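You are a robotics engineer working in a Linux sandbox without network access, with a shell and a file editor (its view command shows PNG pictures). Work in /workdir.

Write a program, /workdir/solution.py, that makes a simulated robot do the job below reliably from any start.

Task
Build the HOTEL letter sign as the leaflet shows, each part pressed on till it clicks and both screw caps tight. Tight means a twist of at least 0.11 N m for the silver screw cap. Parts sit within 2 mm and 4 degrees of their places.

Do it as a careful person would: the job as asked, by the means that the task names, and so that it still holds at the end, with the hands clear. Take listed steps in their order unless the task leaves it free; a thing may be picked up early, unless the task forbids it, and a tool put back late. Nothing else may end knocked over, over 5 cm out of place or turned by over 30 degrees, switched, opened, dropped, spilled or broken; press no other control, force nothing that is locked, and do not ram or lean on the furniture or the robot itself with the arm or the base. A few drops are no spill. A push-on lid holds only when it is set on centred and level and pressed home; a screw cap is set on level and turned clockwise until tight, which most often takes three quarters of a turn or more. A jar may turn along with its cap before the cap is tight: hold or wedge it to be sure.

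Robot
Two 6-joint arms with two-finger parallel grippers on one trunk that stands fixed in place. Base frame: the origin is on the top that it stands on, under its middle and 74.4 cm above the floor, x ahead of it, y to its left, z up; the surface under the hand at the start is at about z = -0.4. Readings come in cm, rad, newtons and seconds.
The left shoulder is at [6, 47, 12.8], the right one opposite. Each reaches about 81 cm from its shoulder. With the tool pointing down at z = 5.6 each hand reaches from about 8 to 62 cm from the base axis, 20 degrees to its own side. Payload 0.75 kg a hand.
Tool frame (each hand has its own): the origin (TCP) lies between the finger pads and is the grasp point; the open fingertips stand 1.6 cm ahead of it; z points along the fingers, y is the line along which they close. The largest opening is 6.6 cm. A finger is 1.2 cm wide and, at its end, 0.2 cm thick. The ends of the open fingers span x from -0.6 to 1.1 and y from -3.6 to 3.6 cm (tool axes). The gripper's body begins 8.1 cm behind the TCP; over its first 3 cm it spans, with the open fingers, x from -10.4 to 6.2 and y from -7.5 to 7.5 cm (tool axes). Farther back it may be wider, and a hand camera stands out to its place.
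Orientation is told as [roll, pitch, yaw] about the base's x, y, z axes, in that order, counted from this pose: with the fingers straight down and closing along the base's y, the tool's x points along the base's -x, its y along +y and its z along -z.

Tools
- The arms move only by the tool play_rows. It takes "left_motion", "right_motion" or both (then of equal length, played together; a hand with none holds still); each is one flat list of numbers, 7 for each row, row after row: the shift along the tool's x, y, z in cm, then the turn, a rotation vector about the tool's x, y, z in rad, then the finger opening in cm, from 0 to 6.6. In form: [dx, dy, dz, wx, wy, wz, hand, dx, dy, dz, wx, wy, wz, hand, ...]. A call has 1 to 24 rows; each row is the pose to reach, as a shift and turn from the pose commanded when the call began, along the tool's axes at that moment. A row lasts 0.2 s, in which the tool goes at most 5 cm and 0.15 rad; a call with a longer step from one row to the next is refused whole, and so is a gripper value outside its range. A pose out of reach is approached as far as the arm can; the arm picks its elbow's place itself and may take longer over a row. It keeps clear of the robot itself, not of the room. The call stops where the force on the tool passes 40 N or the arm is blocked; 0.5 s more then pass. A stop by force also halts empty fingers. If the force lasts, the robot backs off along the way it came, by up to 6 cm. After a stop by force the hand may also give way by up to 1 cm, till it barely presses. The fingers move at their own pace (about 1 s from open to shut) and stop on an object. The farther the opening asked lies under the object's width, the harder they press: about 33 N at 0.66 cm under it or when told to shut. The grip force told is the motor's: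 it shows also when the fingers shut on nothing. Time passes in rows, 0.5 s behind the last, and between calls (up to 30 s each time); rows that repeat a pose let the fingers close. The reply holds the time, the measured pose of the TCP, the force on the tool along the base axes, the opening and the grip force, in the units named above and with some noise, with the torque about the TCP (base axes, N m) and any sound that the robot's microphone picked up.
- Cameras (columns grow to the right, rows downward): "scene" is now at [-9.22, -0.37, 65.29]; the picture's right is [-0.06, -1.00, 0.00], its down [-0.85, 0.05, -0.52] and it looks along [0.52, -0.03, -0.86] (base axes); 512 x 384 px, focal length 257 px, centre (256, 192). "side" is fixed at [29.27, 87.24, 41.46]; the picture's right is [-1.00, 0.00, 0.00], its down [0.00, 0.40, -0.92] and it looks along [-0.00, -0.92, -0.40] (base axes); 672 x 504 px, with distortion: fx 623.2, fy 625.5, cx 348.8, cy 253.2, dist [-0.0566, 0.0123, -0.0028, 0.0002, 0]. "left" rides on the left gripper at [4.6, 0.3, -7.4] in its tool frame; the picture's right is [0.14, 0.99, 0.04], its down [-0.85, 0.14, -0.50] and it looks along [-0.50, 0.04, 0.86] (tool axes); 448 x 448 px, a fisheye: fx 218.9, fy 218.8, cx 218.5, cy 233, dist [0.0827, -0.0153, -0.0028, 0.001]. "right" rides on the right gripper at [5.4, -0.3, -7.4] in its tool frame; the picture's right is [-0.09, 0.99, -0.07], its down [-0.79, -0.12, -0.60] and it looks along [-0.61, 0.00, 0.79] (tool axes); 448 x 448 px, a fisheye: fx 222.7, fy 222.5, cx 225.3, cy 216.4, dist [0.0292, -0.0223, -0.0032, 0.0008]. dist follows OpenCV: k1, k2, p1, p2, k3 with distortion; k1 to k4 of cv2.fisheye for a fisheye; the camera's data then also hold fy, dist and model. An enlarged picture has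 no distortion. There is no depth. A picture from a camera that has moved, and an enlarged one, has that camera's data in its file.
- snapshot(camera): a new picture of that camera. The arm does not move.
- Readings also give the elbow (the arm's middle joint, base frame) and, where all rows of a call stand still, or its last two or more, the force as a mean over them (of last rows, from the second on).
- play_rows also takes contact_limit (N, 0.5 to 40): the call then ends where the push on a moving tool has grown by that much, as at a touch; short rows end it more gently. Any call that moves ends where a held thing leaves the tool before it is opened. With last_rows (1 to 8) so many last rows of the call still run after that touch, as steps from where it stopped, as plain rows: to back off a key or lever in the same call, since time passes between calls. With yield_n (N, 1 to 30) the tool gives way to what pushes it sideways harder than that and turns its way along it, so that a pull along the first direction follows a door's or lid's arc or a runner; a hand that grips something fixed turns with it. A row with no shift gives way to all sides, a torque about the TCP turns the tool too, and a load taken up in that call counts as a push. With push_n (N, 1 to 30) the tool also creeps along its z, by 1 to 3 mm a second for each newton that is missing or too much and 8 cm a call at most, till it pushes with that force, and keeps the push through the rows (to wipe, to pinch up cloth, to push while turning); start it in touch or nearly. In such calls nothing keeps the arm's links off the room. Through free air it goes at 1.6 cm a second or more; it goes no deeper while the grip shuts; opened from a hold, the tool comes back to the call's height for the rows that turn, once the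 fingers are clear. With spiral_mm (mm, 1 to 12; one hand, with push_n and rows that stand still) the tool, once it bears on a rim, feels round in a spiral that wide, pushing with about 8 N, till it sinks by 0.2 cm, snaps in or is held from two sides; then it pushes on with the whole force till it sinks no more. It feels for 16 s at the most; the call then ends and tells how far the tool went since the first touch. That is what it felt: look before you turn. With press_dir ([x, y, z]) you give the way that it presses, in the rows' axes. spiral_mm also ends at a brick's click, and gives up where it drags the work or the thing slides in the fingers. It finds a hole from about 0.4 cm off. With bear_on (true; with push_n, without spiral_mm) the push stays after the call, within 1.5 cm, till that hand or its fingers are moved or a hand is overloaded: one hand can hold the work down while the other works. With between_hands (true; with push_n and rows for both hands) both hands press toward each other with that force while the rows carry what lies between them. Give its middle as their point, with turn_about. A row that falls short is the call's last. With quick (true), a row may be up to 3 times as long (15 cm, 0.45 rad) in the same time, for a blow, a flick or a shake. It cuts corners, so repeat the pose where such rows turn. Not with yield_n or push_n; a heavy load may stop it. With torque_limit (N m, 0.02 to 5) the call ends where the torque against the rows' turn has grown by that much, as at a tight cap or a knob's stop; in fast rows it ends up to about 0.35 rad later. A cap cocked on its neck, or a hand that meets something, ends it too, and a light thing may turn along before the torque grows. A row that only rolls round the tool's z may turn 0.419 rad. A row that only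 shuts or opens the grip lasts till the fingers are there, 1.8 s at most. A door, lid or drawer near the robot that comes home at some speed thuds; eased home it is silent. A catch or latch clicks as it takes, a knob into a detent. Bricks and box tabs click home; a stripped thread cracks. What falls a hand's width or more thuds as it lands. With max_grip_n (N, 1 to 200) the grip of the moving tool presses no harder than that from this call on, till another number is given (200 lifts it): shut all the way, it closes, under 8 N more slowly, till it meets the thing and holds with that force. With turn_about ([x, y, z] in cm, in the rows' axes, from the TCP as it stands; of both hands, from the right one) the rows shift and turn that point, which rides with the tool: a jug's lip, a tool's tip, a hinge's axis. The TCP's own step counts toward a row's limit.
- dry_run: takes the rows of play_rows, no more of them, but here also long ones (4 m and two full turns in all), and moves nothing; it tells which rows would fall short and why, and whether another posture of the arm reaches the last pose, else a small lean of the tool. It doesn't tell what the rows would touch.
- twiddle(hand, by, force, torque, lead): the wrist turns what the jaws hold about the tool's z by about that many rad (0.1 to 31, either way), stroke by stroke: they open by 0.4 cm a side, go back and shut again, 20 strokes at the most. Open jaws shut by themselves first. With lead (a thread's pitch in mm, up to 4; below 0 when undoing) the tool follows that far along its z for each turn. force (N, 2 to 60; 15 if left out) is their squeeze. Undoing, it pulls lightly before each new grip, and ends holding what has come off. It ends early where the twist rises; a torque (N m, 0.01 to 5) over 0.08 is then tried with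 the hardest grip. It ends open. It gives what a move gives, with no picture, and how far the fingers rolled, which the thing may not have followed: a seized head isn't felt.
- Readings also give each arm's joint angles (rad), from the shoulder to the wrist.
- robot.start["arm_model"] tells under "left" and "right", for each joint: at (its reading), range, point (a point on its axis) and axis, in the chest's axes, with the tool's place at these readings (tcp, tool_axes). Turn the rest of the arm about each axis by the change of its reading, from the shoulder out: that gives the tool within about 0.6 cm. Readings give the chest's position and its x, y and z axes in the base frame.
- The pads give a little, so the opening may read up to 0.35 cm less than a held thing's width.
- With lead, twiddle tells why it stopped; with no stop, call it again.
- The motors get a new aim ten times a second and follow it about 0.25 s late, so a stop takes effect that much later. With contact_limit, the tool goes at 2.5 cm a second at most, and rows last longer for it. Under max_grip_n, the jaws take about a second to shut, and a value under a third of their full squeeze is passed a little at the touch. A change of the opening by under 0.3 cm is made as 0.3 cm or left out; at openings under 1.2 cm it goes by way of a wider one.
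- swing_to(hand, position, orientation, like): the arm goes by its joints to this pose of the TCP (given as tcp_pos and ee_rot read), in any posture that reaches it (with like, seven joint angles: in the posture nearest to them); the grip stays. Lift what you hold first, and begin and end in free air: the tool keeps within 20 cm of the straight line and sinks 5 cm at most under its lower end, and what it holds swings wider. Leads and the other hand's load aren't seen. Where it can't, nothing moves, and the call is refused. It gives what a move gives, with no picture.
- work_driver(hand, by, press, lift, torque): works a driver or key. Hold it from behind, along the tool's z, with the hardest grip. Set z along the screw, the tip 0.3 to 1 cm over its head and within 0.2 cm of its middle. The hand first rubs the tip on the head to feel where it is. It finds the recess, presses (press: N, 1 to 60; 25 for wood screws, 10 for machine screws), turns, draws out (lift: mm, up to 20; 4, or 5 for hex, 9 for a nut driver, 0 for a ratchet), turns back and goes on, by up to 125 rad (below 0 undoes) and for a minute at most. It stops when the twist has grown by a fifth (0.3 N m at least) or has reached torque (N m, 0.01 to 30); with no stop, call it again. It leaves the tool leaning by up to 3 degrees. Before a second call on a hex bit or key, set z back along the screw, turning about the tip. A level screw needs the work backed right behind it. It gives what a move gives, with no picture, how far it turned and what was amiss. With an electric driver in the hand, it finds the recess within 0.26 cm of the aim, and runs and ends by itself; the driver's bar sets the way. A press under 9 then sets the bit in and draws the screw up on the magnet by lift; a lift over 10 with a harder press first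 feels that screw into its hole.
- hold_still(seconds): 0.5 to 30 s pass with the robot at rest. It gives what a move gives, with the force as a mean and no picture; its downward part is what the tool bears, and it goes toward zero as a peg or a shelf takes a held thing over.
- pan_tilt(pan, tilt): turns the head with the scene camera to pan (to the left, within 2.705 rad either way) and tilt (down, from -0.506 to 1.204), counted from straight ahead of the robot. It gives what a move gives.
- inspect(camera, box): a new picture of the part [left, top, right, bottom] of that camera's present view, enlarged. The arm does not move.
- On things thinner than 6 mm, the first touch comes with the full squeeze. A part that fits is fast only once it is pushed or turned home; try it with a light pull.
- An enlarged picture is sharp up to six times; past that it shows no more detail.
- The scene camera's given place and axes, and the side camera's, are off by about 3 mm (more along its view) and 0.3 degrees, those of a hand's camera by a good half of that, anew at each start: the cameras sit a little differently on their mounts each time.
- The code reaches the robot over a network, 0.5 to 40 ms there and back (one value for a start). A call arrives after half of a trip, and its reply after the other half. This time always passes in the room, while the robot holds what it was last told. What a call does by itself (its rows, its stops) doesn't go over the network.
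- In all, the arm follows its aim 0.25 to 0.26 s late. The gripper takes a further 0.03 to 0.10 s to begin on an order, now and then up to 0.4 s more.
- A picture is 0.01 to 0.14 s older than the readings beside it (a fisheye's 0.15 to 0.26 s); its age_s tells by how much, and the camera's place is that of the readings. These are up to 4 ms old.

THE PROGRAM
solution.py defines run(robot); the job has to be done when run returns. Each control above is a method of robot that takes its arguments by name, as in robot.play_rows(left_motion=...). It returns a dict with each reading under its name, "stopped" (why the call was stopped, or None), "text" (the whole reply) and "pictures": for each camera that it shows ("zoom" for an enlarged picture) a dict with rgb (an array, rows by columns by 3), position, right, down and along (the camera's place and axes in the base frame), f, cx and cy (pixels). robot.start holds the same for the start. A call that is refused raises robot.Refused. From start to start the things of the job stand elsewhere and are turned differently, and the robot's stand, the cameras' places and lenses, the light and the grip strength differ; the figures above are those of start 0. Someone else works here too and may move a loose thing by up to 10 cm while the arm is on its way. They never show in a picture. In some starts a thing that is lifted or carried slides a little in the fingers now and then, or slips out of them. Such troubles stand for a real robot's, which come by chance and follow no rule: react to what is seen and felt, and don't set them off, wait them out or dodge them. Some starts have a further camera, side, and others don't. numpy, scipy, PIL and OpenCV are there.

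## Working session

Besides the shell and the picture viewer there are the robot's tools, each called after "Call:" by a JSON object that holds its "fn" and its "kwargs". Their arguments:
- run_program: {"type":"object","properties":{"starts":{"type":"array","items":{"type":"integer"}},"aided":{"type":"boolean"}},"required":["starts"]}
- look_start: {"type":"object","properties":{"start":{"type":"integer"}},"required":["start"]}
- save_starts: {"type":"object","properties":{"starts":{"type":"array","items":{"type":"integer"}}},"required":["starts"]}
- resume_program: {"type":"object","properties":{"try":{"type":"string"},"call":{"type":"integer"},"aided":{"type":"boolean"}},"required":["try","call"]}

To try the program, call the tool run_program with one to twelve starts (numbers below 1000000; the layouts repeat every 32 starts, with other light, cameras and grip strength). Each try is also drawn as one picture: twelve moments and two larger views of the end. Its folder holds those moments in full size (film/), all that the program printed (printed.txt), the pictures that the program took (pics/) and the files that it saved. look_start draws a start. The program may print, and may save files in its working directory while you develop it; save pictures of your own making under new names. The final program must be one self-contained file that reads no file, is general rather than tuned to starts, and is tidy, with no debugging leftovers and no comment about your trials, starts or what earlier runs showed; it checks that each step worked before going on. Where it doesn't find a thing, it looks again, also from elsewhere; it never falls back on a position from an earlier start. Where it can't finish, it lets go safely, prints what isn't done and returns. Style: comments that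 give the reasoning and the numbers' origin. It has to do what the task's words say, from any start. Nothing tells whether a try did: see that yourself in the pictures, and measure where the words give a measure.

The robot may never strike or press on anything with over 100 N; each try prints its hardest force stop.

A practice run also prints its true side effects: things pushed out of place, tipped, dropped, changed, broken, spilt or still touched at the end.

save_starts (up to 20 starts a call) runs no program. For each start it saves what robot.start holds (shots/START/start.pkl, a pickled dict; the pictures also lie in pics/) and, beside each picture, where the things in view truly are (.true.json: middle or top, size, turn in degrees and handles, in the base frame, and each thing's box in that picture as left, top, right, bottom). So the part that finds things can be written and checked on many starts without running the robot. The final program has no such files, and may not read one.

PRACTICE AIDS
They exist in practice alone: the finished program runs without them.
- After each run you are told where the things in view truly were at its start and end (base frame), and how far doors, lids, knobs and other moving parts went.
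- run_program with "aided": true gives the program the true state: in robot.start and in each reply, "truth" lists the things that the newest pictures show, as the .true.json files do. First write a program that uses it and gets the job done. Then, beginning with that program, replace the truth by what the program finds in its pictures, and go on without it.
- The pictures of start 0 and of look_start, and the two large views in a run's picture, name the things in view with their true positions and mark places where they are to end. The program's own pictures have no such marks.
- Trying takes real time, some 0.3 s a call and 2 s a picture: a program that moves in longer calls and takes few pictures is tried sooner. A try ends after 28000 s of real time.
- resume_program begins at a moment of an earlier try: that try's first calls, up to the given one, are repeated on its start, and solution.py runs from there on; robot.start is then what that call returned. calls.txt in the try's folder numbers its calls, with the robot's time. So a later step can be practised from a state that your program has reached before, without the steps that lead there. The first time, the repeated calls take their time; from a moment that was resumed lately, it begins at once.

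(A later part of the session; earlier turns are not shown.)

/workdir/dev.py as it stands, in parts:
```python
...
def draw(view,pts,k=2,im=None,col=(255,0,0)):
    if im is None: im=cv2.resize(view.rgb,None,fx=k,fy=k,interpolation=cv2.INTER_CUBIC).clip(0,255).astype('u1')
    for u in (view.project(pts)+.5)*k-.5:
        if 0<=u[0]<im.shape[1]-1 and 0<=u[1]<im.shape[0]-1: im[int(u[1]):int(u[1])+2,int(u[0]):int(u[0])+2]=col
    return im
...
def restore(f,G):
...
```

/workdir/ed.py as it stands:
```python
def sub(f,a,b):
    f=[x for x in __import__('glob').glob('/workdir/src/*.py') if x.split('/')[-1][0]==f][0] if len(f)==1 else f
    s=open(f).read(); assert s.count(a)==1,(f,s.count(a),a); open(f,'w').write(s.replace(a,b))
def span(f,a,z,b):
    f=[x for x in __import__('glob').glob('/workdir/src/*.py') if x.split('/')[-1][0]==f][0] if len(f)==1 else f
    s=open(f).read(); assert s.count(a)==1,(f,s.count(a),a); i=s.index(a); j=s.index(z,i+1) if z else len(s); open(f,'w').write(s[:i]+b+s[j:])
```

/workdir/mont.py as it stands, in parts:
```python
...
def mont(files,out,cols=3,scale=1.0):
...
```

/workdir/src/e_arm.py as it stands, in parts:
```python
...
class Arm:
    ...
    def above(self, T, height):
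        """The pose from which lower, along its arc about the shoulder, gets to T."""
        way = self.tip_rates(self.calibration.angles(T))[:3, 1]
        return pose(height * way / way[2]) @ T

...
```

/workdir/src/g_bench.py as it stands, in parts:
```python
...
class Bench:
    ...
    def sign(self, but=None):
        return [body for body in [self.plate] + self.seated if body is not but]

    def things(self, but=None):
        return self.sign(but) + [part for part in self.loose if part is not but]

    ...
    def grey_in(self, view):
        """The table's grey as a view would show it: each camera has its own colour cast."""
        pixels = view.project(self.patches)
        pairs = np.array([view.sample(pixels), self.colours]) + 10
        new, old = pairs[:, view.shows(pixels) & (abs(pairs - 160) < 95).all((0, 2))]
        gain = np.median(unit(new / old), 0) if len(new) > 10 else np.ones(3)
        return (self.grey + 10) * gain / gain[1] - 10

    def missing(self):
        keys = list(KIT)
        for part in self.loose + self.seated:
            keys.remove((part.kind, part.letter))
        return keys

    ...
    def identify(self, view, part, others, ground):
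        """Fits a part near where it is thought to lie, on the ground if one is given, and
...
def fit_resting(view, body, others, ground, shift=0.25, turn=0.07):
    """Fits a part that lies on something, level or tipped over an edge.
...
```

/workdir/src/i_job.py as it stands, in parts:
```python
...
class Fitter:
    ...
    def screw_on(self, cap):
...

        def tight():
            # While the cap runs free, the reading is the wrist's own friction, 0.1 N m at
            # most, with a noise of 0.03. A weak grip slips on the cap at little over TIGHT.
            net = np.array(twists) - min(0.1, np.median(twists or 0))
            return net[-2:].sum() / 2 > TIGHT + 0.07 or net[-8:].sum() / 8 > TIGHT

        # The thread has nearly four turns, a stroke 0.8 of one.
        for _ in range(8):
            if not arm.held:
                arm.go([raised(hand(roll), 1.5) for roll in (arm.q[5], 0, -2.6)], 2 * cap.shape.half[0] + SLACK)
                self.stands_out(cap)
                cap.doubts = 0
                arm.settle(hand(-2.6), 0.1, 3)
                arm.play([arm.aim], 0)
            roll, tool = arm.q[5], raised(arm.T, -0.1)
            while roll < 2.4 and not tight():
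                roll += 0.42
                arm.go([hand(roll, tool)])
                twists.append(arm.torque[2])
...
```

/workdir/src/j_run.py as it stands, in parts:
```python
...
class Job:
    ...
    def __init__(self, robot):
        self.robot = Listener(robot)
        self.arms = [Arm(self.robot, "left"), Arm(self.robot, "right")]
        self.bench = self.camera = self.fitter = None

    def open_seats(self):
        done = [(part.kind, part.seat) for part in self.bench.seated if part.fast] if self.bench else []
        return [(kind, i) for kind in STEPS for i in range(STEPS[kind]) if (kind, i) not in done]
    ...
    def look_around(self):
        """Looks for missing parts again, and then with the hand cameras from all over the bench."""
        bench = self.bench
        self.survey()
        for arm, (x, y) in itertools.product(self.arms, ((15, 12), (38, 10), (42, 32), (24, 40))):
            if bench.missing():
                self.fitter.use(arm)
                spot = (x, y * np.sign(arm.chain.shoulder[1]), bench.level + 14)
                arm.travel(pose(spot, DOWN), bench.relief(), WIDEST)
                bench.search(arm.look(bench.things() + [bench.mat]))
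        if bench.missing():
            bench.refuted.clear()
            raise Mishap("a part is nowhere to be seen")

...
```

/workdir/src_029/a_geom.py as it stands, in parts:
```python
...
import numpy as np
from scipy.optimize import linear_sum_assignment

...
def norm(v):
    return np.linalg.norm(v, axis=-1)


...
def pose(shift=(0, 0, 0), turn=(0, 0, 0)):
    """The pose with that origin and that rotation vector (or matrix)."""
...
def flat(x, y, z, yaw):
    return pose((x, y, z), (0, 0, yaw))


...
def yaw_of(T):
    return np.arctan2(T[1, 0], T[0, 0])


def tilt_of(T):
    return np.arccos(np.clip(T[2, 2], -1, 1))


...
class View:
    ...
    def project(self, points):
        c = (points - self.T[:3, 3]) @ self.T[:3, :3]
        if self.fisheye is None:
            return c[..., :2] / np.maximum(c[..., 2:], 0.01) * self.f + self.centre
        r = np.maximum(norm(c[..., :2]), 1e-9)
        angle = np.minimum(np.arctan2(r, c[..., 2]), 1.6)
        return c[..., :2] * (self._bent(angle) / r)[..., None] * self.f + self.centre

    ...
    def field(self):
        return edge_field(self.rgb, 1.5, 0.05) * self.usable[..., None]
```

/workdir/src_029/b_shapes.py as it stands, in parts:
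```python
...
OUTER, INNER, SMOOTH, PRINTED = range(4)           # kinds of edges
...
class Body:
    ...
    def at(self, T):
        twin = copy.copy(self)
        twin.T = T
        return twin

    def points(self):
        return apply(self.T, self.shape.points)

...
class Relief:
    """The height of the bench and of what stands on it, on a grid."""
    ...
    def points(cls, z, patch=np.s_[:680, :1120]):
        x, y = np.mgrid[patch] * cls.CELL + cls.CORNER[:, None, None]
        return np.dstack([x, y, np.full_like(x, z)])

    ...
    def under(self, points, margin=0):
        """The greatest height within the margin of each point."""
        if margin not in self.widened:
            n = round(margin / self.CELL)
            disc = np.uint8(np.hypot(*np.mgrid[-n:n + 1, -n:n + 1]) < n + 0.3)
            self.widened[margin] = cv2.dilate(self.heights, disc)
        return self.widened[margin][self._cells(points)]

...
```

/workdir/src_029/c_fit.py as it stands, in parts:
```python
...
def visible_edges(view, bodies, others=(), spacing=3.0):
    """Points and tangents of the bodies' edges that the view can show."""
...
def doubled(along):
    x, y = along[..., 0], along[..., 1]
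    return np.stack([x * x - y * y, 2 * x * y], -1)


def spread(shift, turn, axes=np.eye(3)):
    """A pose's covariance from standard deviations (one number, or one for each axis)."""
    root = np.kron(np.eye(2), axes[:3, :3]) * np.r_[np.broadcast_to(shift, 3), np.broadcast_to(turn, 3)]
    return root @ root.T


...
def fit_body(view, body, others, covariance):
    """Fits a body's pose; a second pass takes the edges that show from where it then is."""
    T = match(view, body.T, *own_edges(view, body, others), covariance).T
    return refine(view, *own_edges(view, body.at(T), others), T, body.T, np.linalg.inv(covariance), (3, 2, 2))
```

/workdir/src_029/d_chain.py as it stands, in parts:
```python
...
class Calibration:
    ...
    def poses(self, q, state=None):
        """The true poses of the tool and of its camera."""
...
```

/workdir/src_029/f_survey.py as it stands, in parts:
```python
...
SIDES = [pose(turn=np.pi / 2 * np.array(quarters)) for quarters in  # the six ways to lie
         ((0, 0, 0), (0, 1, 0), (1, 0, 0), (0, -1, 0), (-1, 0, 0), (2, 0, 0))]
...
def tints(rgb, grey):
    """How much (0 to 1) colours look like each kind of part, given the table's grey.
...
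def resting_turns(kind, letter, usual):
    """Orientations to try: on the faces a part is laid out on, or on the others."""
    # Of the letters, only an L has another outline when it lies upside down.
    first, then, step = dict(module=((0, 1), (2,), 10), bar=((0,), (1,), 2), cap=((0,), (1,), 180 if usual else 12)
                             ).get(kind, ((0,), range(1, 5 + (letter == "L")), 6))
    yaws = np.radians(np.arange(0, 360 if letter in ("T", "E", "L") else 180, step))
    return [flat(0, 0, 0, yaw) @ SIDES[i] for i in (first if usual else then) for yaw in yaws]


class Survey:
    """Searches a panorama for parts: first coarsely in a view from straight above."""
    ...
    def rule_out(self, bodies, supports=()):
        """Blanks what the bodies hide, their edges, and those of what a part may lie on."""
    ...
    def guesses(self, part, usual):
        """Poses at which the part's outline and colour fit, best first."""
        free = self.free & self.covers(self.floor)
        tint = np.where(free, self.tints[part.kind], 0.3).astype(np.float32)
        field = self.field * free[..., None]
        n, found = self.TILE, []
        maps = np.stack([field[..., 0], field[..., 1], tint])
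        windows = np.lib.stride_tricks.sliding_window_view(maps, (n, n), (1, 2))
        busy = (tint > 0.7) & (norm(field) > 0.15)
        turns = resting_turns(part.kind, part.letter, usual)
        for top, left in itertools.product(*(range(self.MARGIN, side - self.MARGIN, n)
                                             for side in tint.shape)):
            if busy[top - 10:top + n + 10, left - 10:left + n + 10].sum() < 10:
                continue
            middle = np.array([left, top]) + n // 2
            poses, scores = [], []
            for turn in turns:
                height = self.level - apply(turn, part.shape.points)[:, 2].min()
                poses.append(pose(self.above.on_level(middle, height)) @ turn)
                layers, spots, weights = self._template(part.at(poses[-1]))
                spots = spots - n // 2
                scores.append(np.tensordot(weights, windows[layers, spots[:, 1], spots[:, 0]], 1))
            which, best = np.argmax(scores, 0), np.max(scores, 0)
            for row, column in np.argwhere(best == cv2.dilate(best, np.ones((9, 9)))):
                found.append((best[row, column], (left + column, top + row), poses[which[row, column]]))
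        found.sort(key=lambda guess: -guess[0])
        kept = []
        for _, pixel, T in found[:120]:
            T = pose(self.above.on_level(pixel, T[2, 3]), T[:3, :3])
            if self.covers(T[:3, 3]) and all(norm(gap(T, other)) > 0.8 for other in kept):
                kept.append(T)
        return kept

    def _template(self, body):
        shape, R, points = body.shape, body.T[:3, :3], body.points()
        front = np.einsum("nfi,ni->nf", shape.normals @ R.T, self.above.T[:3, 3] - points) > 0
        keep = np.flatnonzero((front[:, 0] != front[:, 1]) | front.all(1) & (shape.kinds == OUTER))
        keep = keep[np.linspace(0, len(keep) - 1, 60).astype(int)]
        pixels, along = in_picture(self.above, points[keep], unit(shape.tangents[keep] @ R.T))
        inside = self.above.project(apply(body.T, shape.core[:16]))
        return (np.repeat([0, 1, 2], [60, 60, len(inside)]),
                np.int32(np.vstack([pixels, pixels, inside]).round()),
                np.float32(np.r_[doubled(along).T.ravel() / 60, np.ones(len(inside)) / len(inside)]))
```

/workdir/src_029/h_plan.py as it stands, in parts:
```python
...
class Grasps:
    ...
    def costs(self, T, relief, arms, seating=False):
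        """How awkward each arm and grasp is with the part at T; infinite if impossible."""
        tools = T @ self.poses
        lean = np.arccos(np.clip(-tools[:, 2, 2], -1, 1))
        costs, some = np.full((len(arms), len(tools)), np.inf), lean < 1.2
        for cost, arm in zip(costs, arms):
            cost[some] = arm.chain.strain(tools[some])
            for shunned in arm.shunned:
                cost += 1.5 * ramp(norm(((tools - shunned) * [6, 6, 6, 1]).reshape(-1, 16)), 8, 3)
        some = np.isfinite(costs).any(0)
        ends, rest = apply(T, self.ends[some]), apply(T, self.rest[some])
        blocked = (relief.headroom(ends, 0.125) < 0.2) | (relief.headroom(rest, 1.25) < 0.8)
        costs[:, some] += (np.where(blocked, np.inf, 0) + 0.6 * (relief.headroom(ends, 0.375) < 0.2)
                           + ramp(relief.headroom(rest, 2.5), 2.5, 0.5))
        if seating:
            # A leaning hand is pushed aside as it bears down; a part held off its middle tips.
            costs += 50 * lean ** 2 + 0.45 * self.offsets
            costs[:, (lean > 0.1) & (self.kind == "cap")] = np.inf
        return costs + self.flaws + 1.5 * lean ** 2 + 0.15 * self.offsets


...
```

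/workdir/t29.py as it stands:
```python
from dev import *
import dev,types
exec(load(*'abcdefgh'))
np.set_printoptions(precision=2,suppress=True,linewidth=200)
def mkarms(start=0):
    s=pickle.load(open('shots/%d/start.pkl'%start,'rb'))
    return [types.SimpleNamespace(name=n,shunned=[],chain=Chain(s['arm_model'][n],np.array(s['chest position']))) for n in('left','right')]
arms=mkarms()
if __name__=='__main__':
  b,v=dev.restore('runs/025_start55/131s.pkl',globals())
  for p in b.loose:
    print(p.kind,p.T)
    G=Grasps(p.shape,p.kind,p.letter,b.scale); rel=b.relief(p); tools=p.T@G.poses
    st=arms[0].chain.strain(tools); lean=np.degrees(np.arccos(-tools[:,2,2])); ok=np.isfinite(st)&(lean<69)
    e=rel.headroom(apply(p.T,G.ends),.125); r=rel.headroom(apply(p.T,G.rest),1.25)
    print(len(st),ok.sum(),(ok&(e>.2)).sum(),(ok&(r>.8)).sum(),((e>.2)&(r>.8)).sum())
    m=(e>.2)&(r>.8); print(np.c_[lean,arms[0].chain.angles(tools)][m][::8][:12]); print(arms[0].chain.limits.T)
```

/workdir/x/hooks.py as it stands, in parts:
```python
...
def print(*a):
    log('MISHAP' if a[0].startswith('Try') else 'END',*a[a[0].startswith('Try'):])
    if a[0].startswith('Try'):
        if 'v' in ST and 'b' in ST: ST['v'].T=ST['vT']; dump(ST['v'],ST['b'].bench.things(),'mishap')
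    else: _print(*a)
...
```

```bash
cd /workdir && cat > t44.py <<'E'
from t29 import *
import time
ims=[]
for f in ('029_start71/001s','031_start71/001s','031_start71/039s'):
    b,v=dev.restore('runs/%s.pkl'%f,globals())
    if f.startswith('029'): m=[p for p in b.loose if p.kind=='module' and p.T[1,3]>30][0]; print(m.T,np.degrees(tilt_of(m.T))); b.loose.remove(m)
    others=b.things(); g=Relief(b.floor,others)
    fit=fit_resting(v,m,others,g); fit2=fit_body(v,m,others,spread(.2,.1))
    print(f,'rest %.2f %.2f %d'%(fit.score,fit.worst,fit.count),'free %.2f %.2f'%(fit2.score,fit2.worst),b.identify(v,m,others,g)[1],b.identify(v,m,others,None)[1])
    s=Survey(v,b.mat,b.level,b.grey_in(v)); s.rule_out(b.loose+b.room,b.sign()+[b.mat]); s.free&=Relief(b.cluttered,[]).under(s.floor)==0
    gs=s.guesses(m,True)
    for i,T in enumerate(gs):
        if norm((T-m.T)[:3,3])<2.5: p,sc=b.identify(v,m.at(T),others,g); print('  guess',i,T[:3,3],'%.2f'%sc,p.T[:3,3],np.degrees([tilt_of(p.T),yaw_of(p.T)]))
    u=np.int32(v.project(m.T[:3,3])*6)
    for pts in (np.zeros((0,3))+m.T[:3,3],visible_edges(v,[m.at(fit.T),b.mat])[0]):
        ims.append(draw(v,pts,6)[u[1]-180:u[1]+180,u[0]-220:u[0]+220])
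mont(ims,'v/a.png',2,1)
E
python3 t44.py
```

```text
[[ 0.17 -0.92  0.34 54.61]
 [ 0.98  0.17 -0.02 33.99]
 [-0.04  0.34  0.94  0.9 ]
 [ 0.    0.    0.    1.  ]] 20.15823257137371
029_start71/001s rest 0.85 0.87 70 free 0.87 0.86 0.853077303355164 0.870130342242516
  guess 47 [53.26 33.56  1.09] 0.28 [53.65 33.24  1.03] [89.97 29.82]
  guess 61 [54.33 34.19  1.02] 0.85 [54.61 33.99  0.9 ] [20.16 80.2 ]
  guess 108 [54.92 31.61  1.02] 0.02 [56.06 32.33  0.2 ] [  90.   -157.26]
  guess 111 [56.11 34.59  1.02] 0.04 [57.09 34.85  0.2 ] [89.99 80.23]
031_start71/001s rest 0.88 0.87 71 free 0.90 0.88 0.8762113709082203 0.8987138361534586
  guess 35 [53.26 33.56  1.09] 0.35 [54.09 34.26  0.83] [ 102.22 -175.03]
  guess 104 [54.92 31.61  1.02] 0.03 [55.98 32.28  0.2 ] [  90.   -154.87]
031_start71/039s rest 0.88 0.86 72 free 0.89 0.86 0.8771165515710613 0.8920690222933854
  guess 34 [53.26 33.56  1.09] 0.48 [54.1  34.15  0.89] [ 106.63 -163.61]
  guess 37 [54.33 34.19  1.02] 0.88 [54.64 33.97  0.88] [19.47 80.64]
  guess 88 [55.12 31.61  1.02] 0.03 [56.08 32.26  0.2 ] [  90.   -178.73]
  guess 108 [55.24 31.78  1.09] 0.00 [56.05 32.09  0.21] [  90. -118.]
```

View /workdir/v/a.png

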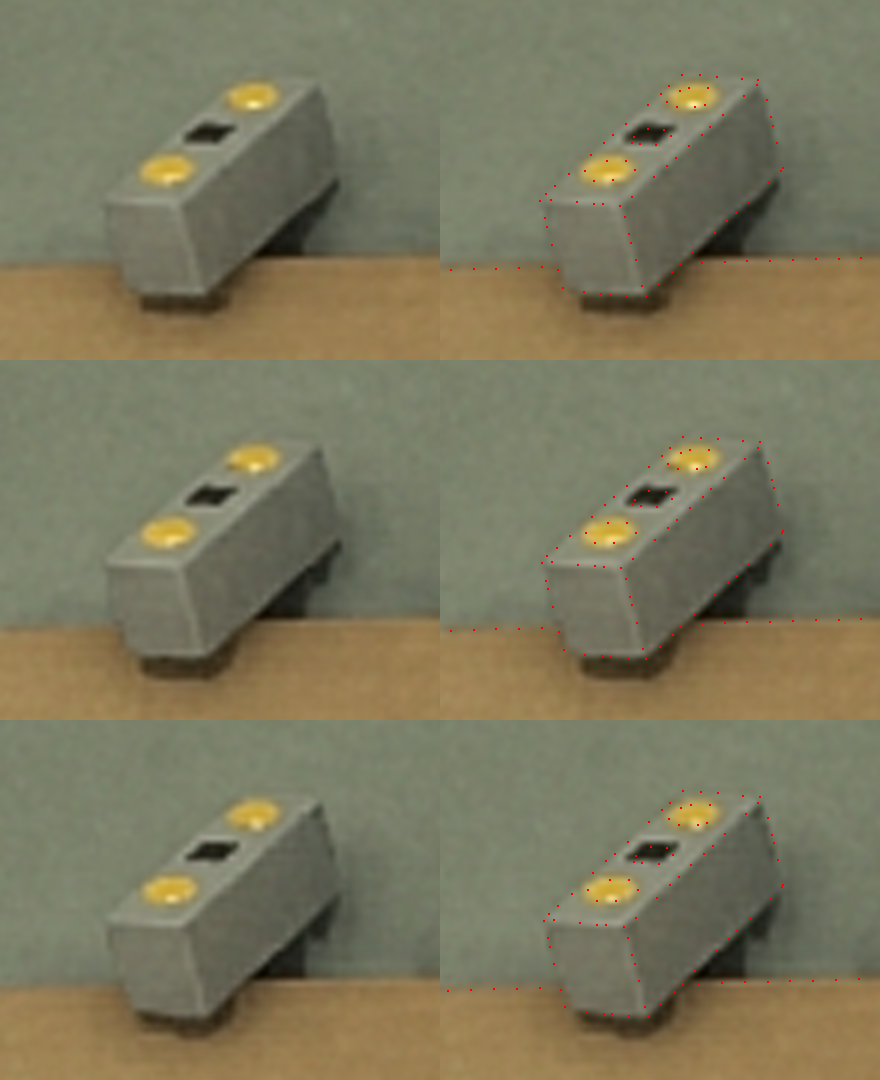

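```bash
cd /workdir && cat > t45.py <<'E'
from t29 import *
import time
ims=[]
for n in (43,57,71,85):
    b,v=dev.restore('runs/031_start71/%03ds.pkl'%n,globals())
    m=b.loose[-1]; others=b.things(m); g=Relief(b.floor,others)
    fit=fit_body(v,m,others,spread(.05,.01))
    print(n,m.kind,m.T[:3,3],np.degrees(tilt_of(m.T)),'fit %.2f %.2f %d'%(fit.score,fit.worst,fit.count),b.identify(v,m,others,g)[1],b.identify(v,m,others,None)[1],'dist',norm((m.T-v.T)[:3,3]))
    u=np.int32(v.project(m.T[:3,3])*6)
    for pts in (np.zeros((0,3))+m.T[:3,3],visible_edges(v,[m],others)[0]):
        ims.append(np.pad(draw(v,pts,6),((300,300),(300,300),(0,0)))[u[1]+150:u[1]+450,u[0]+100:u[0]+500])
mont(ims,'v/a.png',4,1)
E
python3 t45.py
```

```text
43 module [30.55  4.45  2.09] 89.9856151096781 fit 0.87 0.82 45 0.8669464574529799 0.346710738183569 dist 21.15867304596011
57 module [27.88  5.18  2.1 ] 90.00006402370673 fit 0.87 0.61 21 0.8653752959892382 0.8736074920763376 dist 21.237479888879225
71 module [30.61  9.61  2.61] 90.47796744392161 fit 0.72 0.64 21 0.7698289291427939 0.8588656748302896 dist 19.87256330625725
85 module [30.32 -0.83  3.01] 60.619627268677036 fit 0.96 0.93 35 0.6998216666956478 0.37703300481733837 dist 22.519026026439615
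```

View /workdir/v/a.png

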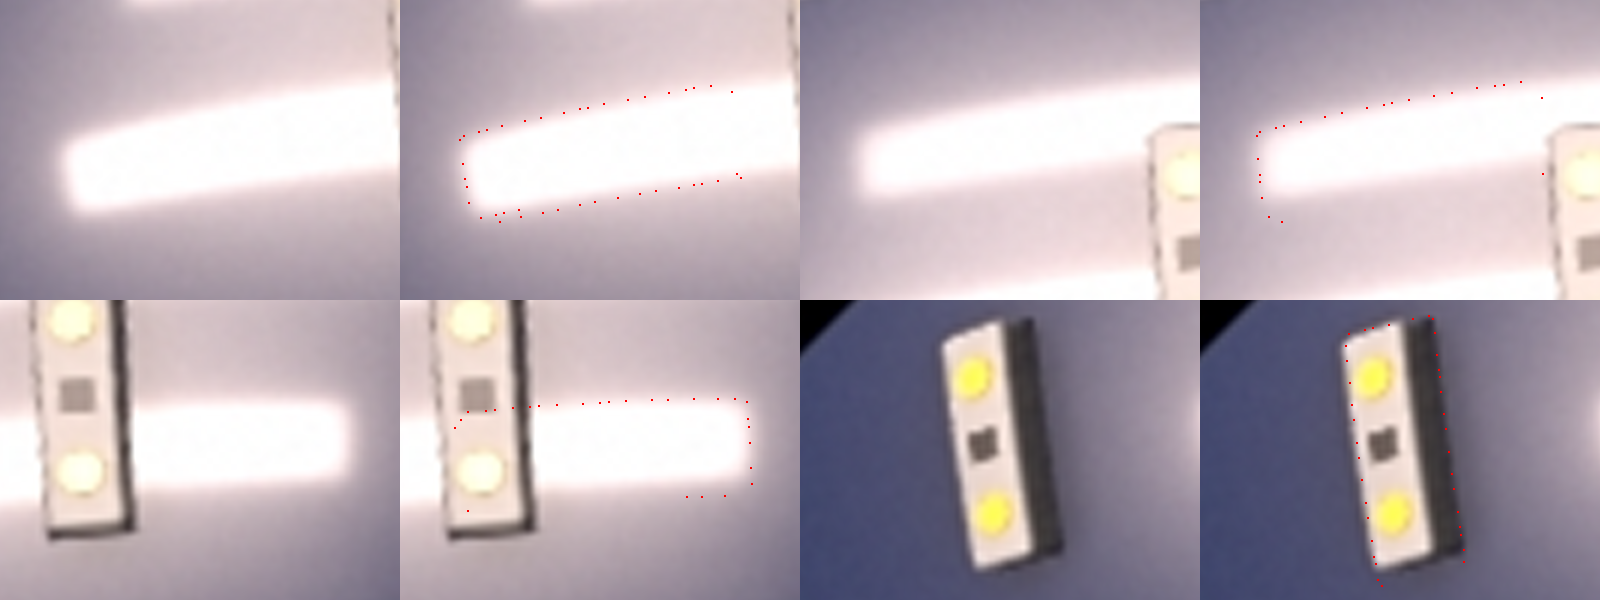

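```bash
cd /workdir && python3 - <<'E'
from ed import *
sub('f','''        turns = resting_turns(part.kind, part.letter, usual)
''','''        # A module hardly stands out from the grey table, but its yellow LEDs do.
        yellow = np.float32(self.tints["face"] * cv2.erode(np.uint8(free), np.ones((5, 5))))
        bonus = 0.5 * cv2.dilate(yellow, np.ones((17, 17))) * (part.kind == "module")
        turns = resting_turns(part.kind, part.letter, usual)
''')
sub('f','''                found.append((best[row, column], (left + column, top + row), poses[which[row, column]]))
''','''                found.append((best[row, column] + bonus[top + row, left + column],
                              (left + column, top + row), poses[which[row, column]]))
''')
sub('j','''        self.bench = self.camera = self.fitter = None
''','''        self.bench = self.camera = self.fitter = None
        # In turn, so that a false find (a lamp mirrored in the plate) doesn't keep it from the others.
        self.lookouts = itertools.cycle(itertools.product(self.arms, ((42, 32), (24, 40), (38, 10), (15, 12))))
''')
sub('j','''        for arm, (x, y) in itertools.product(self.arms, ((15, 12), (38, 10), (42, 32), (24, 40))):
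            if bench.missing():
''','''        for _ in range(8):
            if bench.missing():
                arm, (x, y) = next(self.lookouts)
''')
sub('h','''            # A leaning hand is pushed aside as it bears down; a part held off its middle tips.
            costs += 50 * lean ** 2 + 0.45 * self.offsets
''','''            # A leaning hand is pushed aside as it bears down; a part held off its
            # middle tips, and a module held by its ends rolls.
            costs += 50 * lean ** 2 + 0.45 * self.offsets + (self.kind == "module") * (self.widths > 3)
''')
E
python3 t44.py | tail -16; cat t24.py
```

```text
  guess 6 [56.43 34.35  1.09] 0.07 [57.11 34.82  0.21] [89.99 72.95]
031_start71/001s rest 0.88 0.87 71 free 0.90 0.88 0.8762113709082203 0.8987138361534586
  guess 0 [53.26 33.56  1.09] 0.35 [54.09 34.26  0.83] [ 102.22 -175.03]
  guess 1 [56.04 34.35  1.09] 0.04 [57.05 34.79  0.21] [89.99 58.44]
  guess 2 [53.66 35.74  1.09] 0.11 [53.86 35.86  0.91] [112.09  -0.85]
  guess 3 [55.71 36.17  1.02] 0.02 [56.61 36.55  0.2 ] [  90.   -119.08]
  guess 42 [56.43 32.57  1.09] 0.00 [56.6  33.33  0.21] [  90.   -174.64]
  guess 109 [54.92 31.61  1.02] 0.03 [55.98 32.28  0.2 ] [  90.   -154.87]
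031_start71/039s rest 0.88 0.86 72 free 0.89 0.86 0.8771165515710613 0.8920690222933854
  guess 0 [53.26 33.56  1.09] 0.48 [54.1  34.15  0.89] [ 106.63 -163.61]
  guess 1 [54.33 34.19  1.02] 0.88 [54.64 33.97  0.88] [19.47 80.64]
  guess 3 [56.11 34.59  1.02] 0.08 [57.05 34.85  0.2 ] [89.99 64.77]
  guess 5 [53.66 35.54  1.09] 0.25 [53.98 35.09  0.89] [109.97  10.65]
  guess 6 [56.23 32.37  1.09] 0.00 [56.79 33.16  0.21] [  90.   -162.03]
  guess 7 [56.43 34.35  1.09] 0.03 [57.19 34.75  0.21] [89.99 77.41]
  guess 97 [55.12 31.61  1.02] 0.03 [56.08 32.26  0.2 ] [  90.   -178.73]
from dev import *
import sys,time
exec(load(*'abcdefgh'))
np.set_printoptions(precision=1,suppress=True,linewidth=200)
st=pickle.load(open('shots/0/start.pkl','rb'))
class A: pass
arms=[]
for h in('left','right'):
    a=A(); a.name=h; a.shunned=[]; a.chain=Chain(st['arm_model'][h],np.array(st['chest position'])); arms.append(a)
for d in sorted(glob.glob('runs/%s_*'%sys.argv[2]))[int(sys.argv[1])::2]:
    b0,view=restore(d+'/001s.pkl',globals()); t=time.time()
    b=Bench(view,b0.plate.T,b0.scale); b.search(view); out=[]
    for p in b.loose:
        if min([9]+[norm((p.T-o.T)[:3,3]) for o in b0.loose if (o.kind,o.letter)==(p.kind,p.letter)])>.3: out.append((p.kind,p.letter,p.T[:3,3]))
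    print(d[-2:],'%.0fs'%(time.time()-t),b.missing(),out,flush=True)
    for p in b.loose:
        if not np.isfinite(Grasps(p.shape,p.kind,p.letter,b.scale).costs(p.T,Relief(b.floor+4*b.cluttered,[b.plate]),arms).min()): print('  ungraspable',p.kind,p.letter,p.T[:3,3])
```

```bash
cd /workdir && cat > t46.py <<'E'
from t29 import *
import time
rt=resting_turns
def resting_turns(kind,letter,usual):
    if usual: return rt(kind,letter,usual)
    return [flat(0,0,0,yaw)@pose(turn=(t,0,0))@SIDES[i] for i in (0,1) for t in (-.3,.3) for yaw in np.radians(np.arange(0,180,10))]+rt(kind,letter,usual)
for f in ('029_start71/001s','031_start71/001s','031_start71/039s','031_start71/045s','031_start71/052s','031_start71/059s'):
    b,v=dev.restore('runs/%s.pkl'%f,globals())
    if f.startswith('029'): m=[p for p in b.loose if p.kind=='module' and p.T[1,3]>30][0]; b.loose.remove(m)
    others=b.things(); g=Relief(b.floor,others); print(f)
    s=Survey(v,b.mat,b.level,b.grey_in(v)); s.rule_out(b.loose+b.room,b.sign()+[b.mat]); s.free&=Relief(b.cluttered,[]).under(s.floor)==0
    t=time.time(); gs=s.guesses(m,False); print(time.time()-t)
    for i,T in enumerate(gs[:3]):
        if norm((T-m.T)[:3,3])<2.5: p,sc=b.identify(v,m.at(T),others,g); print('  guess',i,T[:3,3],np.degrees([tilt_of(T),yaw_of(T)]),'%.2f'%sc,p.T[:3,3],np.degrees([tilt_of(p.T),yaw_of(p.T)]))
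E
python3 t46.py
```

```text
029_start71/001s
2.780242443084717
  guess 0 [54.15 32.69  2.37] [ 90. 120.] 0.03 [54.96 33.12  1.55] [ 90.  119.7]
  guess 1 [54.93 35.21  2.37] [ 90. 140.] 0.00 [56.1  35.48  1.55] [ 90.  142.5]
  guess 2 [52.99 34.24  2.37] [90. 60.] 0.09 [54.23 34.61  1.55] [90.   62.01]
031_start71/001s
3.149681806564331
  guess 0 [54.15 32.69  2.37] [ 90. 120.] 0.04 [54.97 33.12  1.55] [ 90.   120.18]
  guess 1 [54.93 35.21  2.37] [ 90. 140.] 0.01 [56.04 35.46  1.55] [ 90.   141.88]
  guess 2 [52.79 34.24  2.37] [90. 60.] 0.10 [53.36 34.13  2.37] [90.   61.93]
031_start71/039s
2.10172700881958
031_start71/045s
4.0495922565460205
031_start71/052s
1.7005434036254883
  guess 0 [54.15 32.69  2.38] [ 90. 120.] 0.08 [54.95 33.06  1.56] [ 90.   117.19]
031_start71/059s
1.4082050323486328
  guess 0 [54.15 32.69  2.39] [ 90. 120.] 0.06 [54.97 33.12  1.57] [ 90.   117.73]
```

```bash
cd /workdir && head -20 src/a_geom.py && python3 - <<'E'
from ed import *
sub('f','''            which, best = np.argmax(scores, 0), np.max(scores, 0)
            for row, column in np.argwhere(best == cv2.dilate(best, np.ones((9, 9)))):
                found.append((best[row, column] + bonus[top + row, left + column],
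                              (left + column, top + row), poses[which[row, column]]))
''','''            scores = np.array(scores) + bonus[top:top + n, left:left + n]
            peaks = maximum_filter(scores, 9)
            # Every place gets its turn before the second-best orientations do.
            ranks = scores - 0.15 * (scores < peaks.max(0))
            for k, row, column in np.argwhere((scores == peaks) & (scores > 0.4)):
                found.append((ranks[k, row, column], (left + column, top + row), poses[k]))
''')
sub('a','from scipy.optimize','from scipy.ndimage import maximum_filter\nfrom scipy.optimize')
E
cat > t46.py <<'E'
from t29 import *
import time
for f in ('029_start71/001s','031_start71/001s','031_start71/039s','031_start71/045s','031_start71/052s','031_start71/059s'):
    b,v=dev.restore('runs/%s.pkl'%f,globals())
    if f.startswith('029'): m=[p for p in b.loose if p.kind=='module' and p.T[1,3]>30][0]; b.loose.remove(m)
    others=b.things(); g=Relief(b.floor,others); print(f)
    s=Survey(v,b.mat,b.level,b.grey_in(v)); s.rule_out(b.loose+b.room,b.sign()+[b.mat]); s.free&=Relief(b.cluttered,[]).under(s.floor)==0
    t=time.time(); gs=s.guesses(m,True); print(time.time()-t,len(gs),[T[:2,3].round() for T in gs[:30:4]])
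    for i,T in enumerate(gs):
        if norm((T-m.T)[:3,3])<2.5:
            p,sc=b.identify(v,m.at(T),others,g)
            if sc>.6: print('  guess',i,T[:3,3],np.degrees([tilt_of(T),yaw_of(T)]),'%.2f'%sc,p.T[:3,3],np.degrees([tilt_of(p.T),yaw_of(p.T)]))
E
python3 t46.py
```

```text
import collections
import copy
import functools
import itertools

import cv2
import numpy as np
from scipy.optimize import linear_sum_assignment

UP = np.array([0.0, 0.0, 1.0])


# --------------------------------------------------------------------------
# Poses (4 x 4 matrices; cm and rad throughout)
# --------------------------------------------------------------------------

def norm(v):
    return np.linalg.norm(v, axis=-1)


029_start71/001s
2.863729476928711 111 [array([53., 34.]), array([54., 36.]), array([  6., -36.]), array([56., 36.]), array([61., 22.]), array([56., 35.]), array([ 64., -24.]), array([59., 22.])]
  guess 1 [54.33 34.19  1.02] [90. 60.] 0.85 [54.61 33.99  0.9 ] [20.16 80.2 ]
031_start71/001s
2.2917628288269043 112 [array([53., 34.]), array([56., 36.]), array([62., 23.]), array([ 62., -23.]), array([57., 22.]), array([ 58., -22.]), array([56., 22.]), array([18., 46.])]
031_start71/039s
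3.4878861904144287 110 [array([53., 34.]), array([56., 36.]), array([65., 23.]), array([55., 33.]), array([ 61., -23.]), array([56., 33.]), array([ 17., -38.]), array([ 18., -51.])]
  guess 1 [54.33 34.19  1.02] [90. 60.] 0.88 [54.64 33.97  0.88] [19.47 80.64]
031_start71/045s
4.251705646514893 113 [array([53., 34.]), array([56., 36.]), array([65., 23.]), array([67., 24.]), array([ 63., -23.]), array([57., 22.]), array([55., 36.]), array([ 18., -51.])]
  guess 1 [54.33 34.19  1.02] [90. 60.] 0.86 [54.61 33.96  0.9 ] [19.63 80.93]
031_start71/052s
4.5582215785980225 112 [array([53., 34.]), array([30., -2.]), array([67., 24.]), array([66., 24.]), array([55., 36.]), array([57., 22.]), array([55., 36.]), array([18., 38.])]
  guess 1 [54.33 34.19  1.03] [90. 60.] 0.87 [54.64 33.99  0.89] [19.53 80.64]
031_start71/059s
3.4115986824035645 111 [array([53., 34.]), array([54., 36.]), array([65., 23.]), array([  6., -36.]), array([ 61., -23.]), array([55., 36.]), array([59., 22.]), array([18., 38.])]
  guess 1 [54.33 34.19  1.03] [90. 60.] 0.86 [54.65 33.99  0.89] [19.3  80.35]
```

```bash
cd /workdir && cat > t47.py <<'E'
from t29 import *
b,v=dev.restore('runs/029_start71/001s.pkl',globals()); m=[p for p in b.loose if p.kind=='module' and p.T[1,3]>30][0]
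b,v=dev.restore('runs/031_start71/001s.pkl',globals())
others=b.things(); g=Relief(b.floor,others)
s=Survey(v,b.mat,b.level,b.grey_in(v)); s.rule_out(b.loose+b.room,b.sign()+[b.mat]); s.free&=Relief(b.cluttered,[]).under(s.floor)==0
gs=s.guesses(m,True); ims=[]
u=np.int32(v.project(m.T[:3,3])*4)
for i,T in enumerate(gs):
    if norm((T-m.T)[:3,3])<2:
        p,sc=b.identify(v,m.at(T),others,g)
        print('  guess',i,T[:3,3],np.degrees([tilt_of(T),yaw_of(T)]),'%.2f'%sc,p.T[:3,3],np.degrees([tilt_of(p.T),yaw_of(p.T)]))
        ims.append(draw(v,visible_edges(v,[m.at(T)],spacing=1)[0],4)[u[1]-130:u[1]+130,u[0]-150:u[0]+150])
a=np.int32(s.above.project(m.T[:3,3])); F=s.field[a[1]-26:a[1]+26,a[0]-30:a[0]+30]
ims.append(cv2.resize(np.uint8(np.dstack([128+120*F[...,0],128+120*F[...,1],255*s.free[a[1]-26:a[1]+26,a[0]-30:a[0]+30]*.5])),None,fx=5,fy=5,interpolation=0))
mont(ims,'v/a.png',4,1)
E
python3 t47.py
```

```text
  guess 0 [53.26 33.56  1.09] [ 0. 50.] 0.35 [54.09 34.26  0.83] [ 102.22 -175.03]
  guess 1 [56.04 34.35  1.09] [ 0. 60.] 0.04 [57.05 34.79  0.21] [89.99 58.44]
  guess 2 [53.53 33.4   1.02] [90. 50.] 0.35 [53.43 33.31  1.04] [89.98 32.69]
  guess 3 [53.66 35.74  1.09] [  0. 140.] 0.11 [53.86 35.86  0.91] [112.09  -0.85]
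  guess 6 [56.11 34.59  1.02] [90. 60.] 0.00 [56.71 35.    0.2 ] [89.99 44.91]
  guess 22 [54.52 35.58  1.02] [ 90. 160.] 0.14 [54.77 36.09  0.19] [90. 69.]
  guess 29 [53.66 35.74  1.09] [0. 0.] 0.10 [54.94 35.79  0.21] [ 90.   -89.67]
  guess 51 [53.93 33.79  1.02] [ 90. 170.] 0.43 [55.03 34.7   0.2 ] [ 90.   160.36]
```

View /workdir/v/a.png

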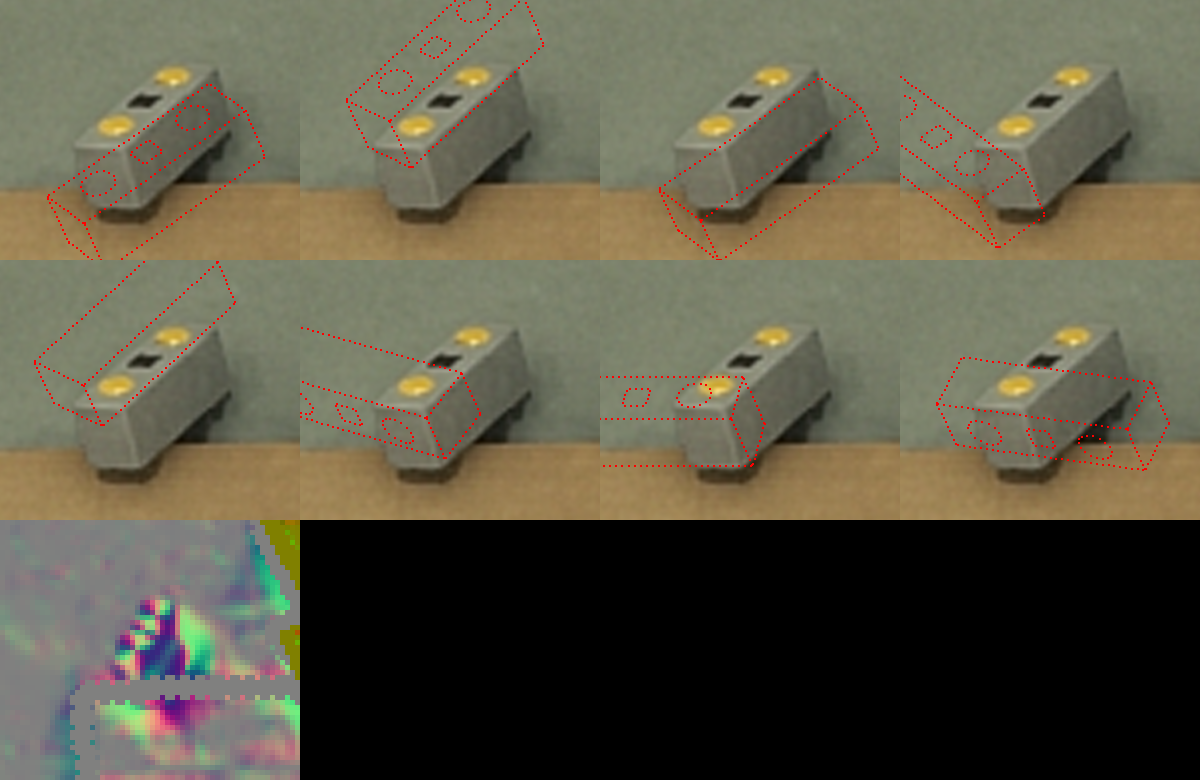

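```bash
cd /workdir && cp src_029/f_survey.py src_029/a_geom.py src/ && sed -n 1,125p src/b_shapes.py
```

```text
# --------------------------------------------------------------------------
# Shapes. The sizes are those of a kit of medium size, measured by fitting
# these outlines to close-up pictures. A kit is larger or smaller as a whole,
# by a factor that the program finds for itself.
# --------------------------------------------------------------------------

SIZE = dict(
    plate_x=23.5, plate_y=6.5, plate_z=1.1,        # half length, half width, thickness
    pitch=7.8, row_y=1.4, groove_y=-4.8,           # letter spacing; letter and bar lines
    play=0.03, slot_z=0.46, groove_z=0.46,         # the recesses' clearance and depths
    stud_x=21.75, stud_y=-4.6, stud_r=0.27, stud_z=0.86,
    letter_x=2.8, letter_y=4.0,                    # half width, half height
    stem=1.9, beam=1.7, e_beam=2.2,                # stroke widths; end of the E's middle beam
    o_outer=1.6, o_inner=0.35,                     # the O's corner radii
    block_z=2.2, face_z=1.0,
    peg_y=3.05, peg_r=0.3, peg_z=0.5,
    module_x=0.6, module_y=2.0, module_z=1.35,
    led_y=1.15, led_r=0.33, led_z=0.09, chip=0.23,
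    bar_x=0.6, bar_y=9.0, bar_z=1.7, module_bevel=0.1, bar_bevel=0.18,
    cap_r=1.065, cap_z=1.5,                        # of its flat top, which is what shows
    mat_x=38.89, mat_front=-8.83, mat_back=27.02, mat_z=0.85,
    leaflet_x=21.6, leaflet_y=27.4, leaflet_lean=0.52,
)
LETTERS = "HOTEL"
OUTER, INNER, SMOOTH, PRINTED = range(4)           # kinds of edges


def hull(bottom, top):
    """The six planes of the solid between two rectangles (x0, x1, y0, y1, z)."""
    a, b = np.array(bottom, float), np.array(top, float)
    lean = (b[:4] - a[:4]) / (b[4] - a[4])
    normals = unit([(-1, 0, lean[0]), (1, 0, -lean[1]), (0, -1, lean[2]), (0, 1, -lean[3]),
                    (0, 0, -1), (0, 0, 1)])
    through = [a[[0, 2, 4]], a[[1, 3, 4]]] * 2 + [a[[0, 2, 4]], b[[0, 2, 4]]]
    return np.c_[normals, -(normals * through).sum(1)]


def rectangle(x, y, hx, hy):
    return [(x - hx, y - hy), (x + hx, y - hy), (x + hx, y + hy), (x - hx, y + hy)]


def circle(x, y, r, n=16):
    return [(x + r * np.cos(a), y + r * np.sin(a)) for a in np.arange(n) * 2 * np.pi / n]


def rounded(hx, hy, r, n):
    return [(x + r * np.cos(a), y + r * np.sin(a))
            for k, (x, y) in enumerate(rectangle(0, 0, hx - r, hy - r))
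            for a in (k + 2 + np.linspace(0, 1, n)) * np.pi / 2]


class Shape:
    """Points along a thing's edges (for pictures) and the solids that fill it."""

    def __init__(self, step, bevel=0.0):
        self.step, self.bevel = step, bevel
        self.rows, self.hulls, self.corners = [], [], []

    def edge(self, a, b, normals, spans, kind):
        """An edge between two faces, given by their normals and their extent from it."""
        a, b = np.array(a, float), np.array(b, float)
        n = max(1, round(norm(b - a) / self.step))
        for u in (np.arange(n) + 0.5) / n:
            self.rows.append(np.r_[a + u * (b - a), (b - a) / n, np.ravel(normals),
                                   np.ravel(spans), kind])

    def wall(self, outline, z0, z1, foot=OUTER):
        """An upright wall; the material lies to the left of the outline."""
        p = np.c_[outline, np.zeros(len(outline))]
        along = np.roll(p, -1, 0) - p
        out = unit(np.cross(along, UP))
        height = UP * (z1 - z0)
        for i, a in enumerate(p + UP * z0):
            b = a + along[i]
            self.edge(a + height, b + height, (UP, out[i]), (-out[i], -height), OUTER)
            if foot == OUTER:
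                self.edge(a, b, (-UP, out[i]), (-out[i], height), OUTER)
            elif foot == INNER:
                self.edge(a, b, (UP, out[i]), (out[i], height), INNER)
            normals = (out[i - 1], out[i])
            if np.cross(*normals)[2] > 0:
                if np.dot(*normals) > 0.5:
                    self.edge(a, a + height, normals, unit((-along[i - 1], along[i])), SMOOTH)
                else:
                    self.edge(a, a + height, normals, (-along[i - 1], along[i]), OUTER)

    def mark(self, outline, z):
        p = np.c_[outline, np.full(len(outline), z)]
        for a, b in zip(p, np.roll(p, -1, 0)):
            out = unit(np.cross(b - a, UP))
            self.edge(a, b, (UP, UP), (-out, out), PRINTED)

    def box(self, x0, x1, y0, y1, z0, z1):
        self.hulls.append(hull((x0, x1, y0, y1, z0), (x0, x1, y0, y1, z1)))
        self.corners += itertools.product((x0, x1), (y0, y1), (z0, z1))
        return self

    def done(self, scale=1.0):
        rows = np.reshape(self.rows, (-1, 19))
        self.points, self.tangents = rows[:, :3] * scale, rows[:, 3:6] * scale
        self.normals = rows[:, 6:12].reshape(-1, 2, 3)
        self.spans = rows[:, 12:18].reshape(-1, 2, 3) * scale
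        self.kinds = rows[:, 18]
        self.hulls = np.reshape(self.hulls, (-1, 6, 4)) * [1, 1, 1, scale]
        self.corners = np.array(self.corners) * scale
        self.radius = norm(self.corners).max()
        self.half = abs(self.points).max(0, initial=0)
        # Points well inside: from any side, a picture shows the thing's colour there.
        tries = np.random.default_rng(0).uniform(-1, 1, (600, 3)) * self.half
        self.core = tries[self.distance(tries) < -0.3][:30]
        return self

    def distance(self, points):
        """A lower bound of the points' distance from the solid, negative inside."""
        return (self._along_normals(points) + self.hulls[..., 3]).max(-1).min(-1)

    def _along_normals(self, vectors):
        return np.tensordot(vectors, self.hulls[..., :3], (-1, -1))

    def entry(self, starts, rays):
        """After which share of its length each ray enters the solid; 1 if it doesn't."""
        rate = self._along_normals(rays) + 1e-12
        crossing = -(self._along_normals(starts) + self.hulls[..., 3]) / rate
```

```bash
cd /workdir && python3 - <<'E'
from ed import *
sub('f','''        maps = np.stack([field[..., 0], field[..., 1], tint])
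''','''        yellow = cv2.dilate(np.float32(self.tints["face"] * free), np.ones((3, 3)))
        maps = np.stack([field[..., 0], field[..., 1], tint, yellow])
''')
sub('f','''    def _template(self, body):
''','''    def _template(self, body):
        """Which of the maps to read where, and with what weight: edges, the body's
        colour, and LEDs, which are all that sets a module off from the grey table."""
''')
sub('f','''        return (np.repeat([0, 1, 2], [60, 60, len(inside)]),
                np.int32(np.vstack([pixels, pixels, inside]).round()),
                np.float32(np.r_[doubled(along).T.ravel() / 60, np.ones(len(inside)) / len(inside)]))
''','''        leds = self.above.project(points[shape.kinds == PRINTED][::4])
        counts = [60, 60, len(inside), len(leds)]
        return (np.repeat(range(4), counts), np.int32(np.vstack([pixels, pixels, inside, leds]).round()),
                np.float32(np.r_[doubled(along).T.ravel() / 60, np.repeat([1 / len(inside), 0.08], counts[2:])]))
''')
sub('f','module=((0, 1), (2,), 10)','module=((0, 1, 3), (2,), 10)')
E
python3 t46.py | cut -c1-150; (timeout 560 python3 t24.py 0 031 > o1 2>&1 &) ; timeout 520 python3 t24.py 1 031 > o2 2>&1; cat o1 o2
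```

```text
029_start71/001s
3.6256275177001953 114 [array([54., 34.]), array([62., 23.]), array([67., 24.]), array([ 63., -23.]), array([56., 21.]), array([ 18., -43.]), array([1
031_start71/001s
4.337908029556274 112 [array([54., 34.]), array([65., 23.]), array([56., 35.]), array([ 63., -23.]), array([ 59., -23.]), array([18., 38.]), array([ 6
  guess 0 [54.06 34.15  1.09] [ 0. 60.] 0.83 [54.51 34.01  0.87] [  98.27 -166.75]
031_start71/039s
5.217418909072876 110 [array([31., -1.]), array([56., 35.]), array([  6., -36.]), array([ 61., -23.]), array([59., 22.]), array([18., 38.]), array([ 1
  guess 1 [54.06 34.15  1.09] [ 0. 60.] 0.81 [54.58 34.    0.87] [  97.88 -167.09]
031_start71/045s
2.924750566482544 113 [array([31., -1.]), array([56., 35.]), array([66., 23.]), array([ 60., -23.]), array([59., 22.]), array([56., 22.]), array([12.,
031_start71/052s
3.82309889793396 113 [array([31., -1.]), array([ 44., -40.]), array([62., 23.]), array([60., 22.]), array([ 60., -23.]), array([56., 22.]), array([ 18
  guess 2 [54.06 34.15  1.1 ] [ 0. 60.] 0.71 [54.75 33.91  0.84] [17.33 74.04]
031_start71/059s
4.102097272872925 112 [array([31., -1.]), array([65., 23.]), array([  6., -36.]), array([ 62., -23.]), array([ 18., -38.]), array([18., 38.]), array([
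  guess 1 [54.06 34.15  1.1 ] [ 0. 60.] 0.68 [54.75 33.91  0.84] [17.61 74.51]
71 131s [] [('module', '', array([54.5, 34. ,  0.9]))]
74 119s [] []
76 113s [] []
78 124s [] []
72 129s [] []
75 119s [] []
77 113s [] []
```

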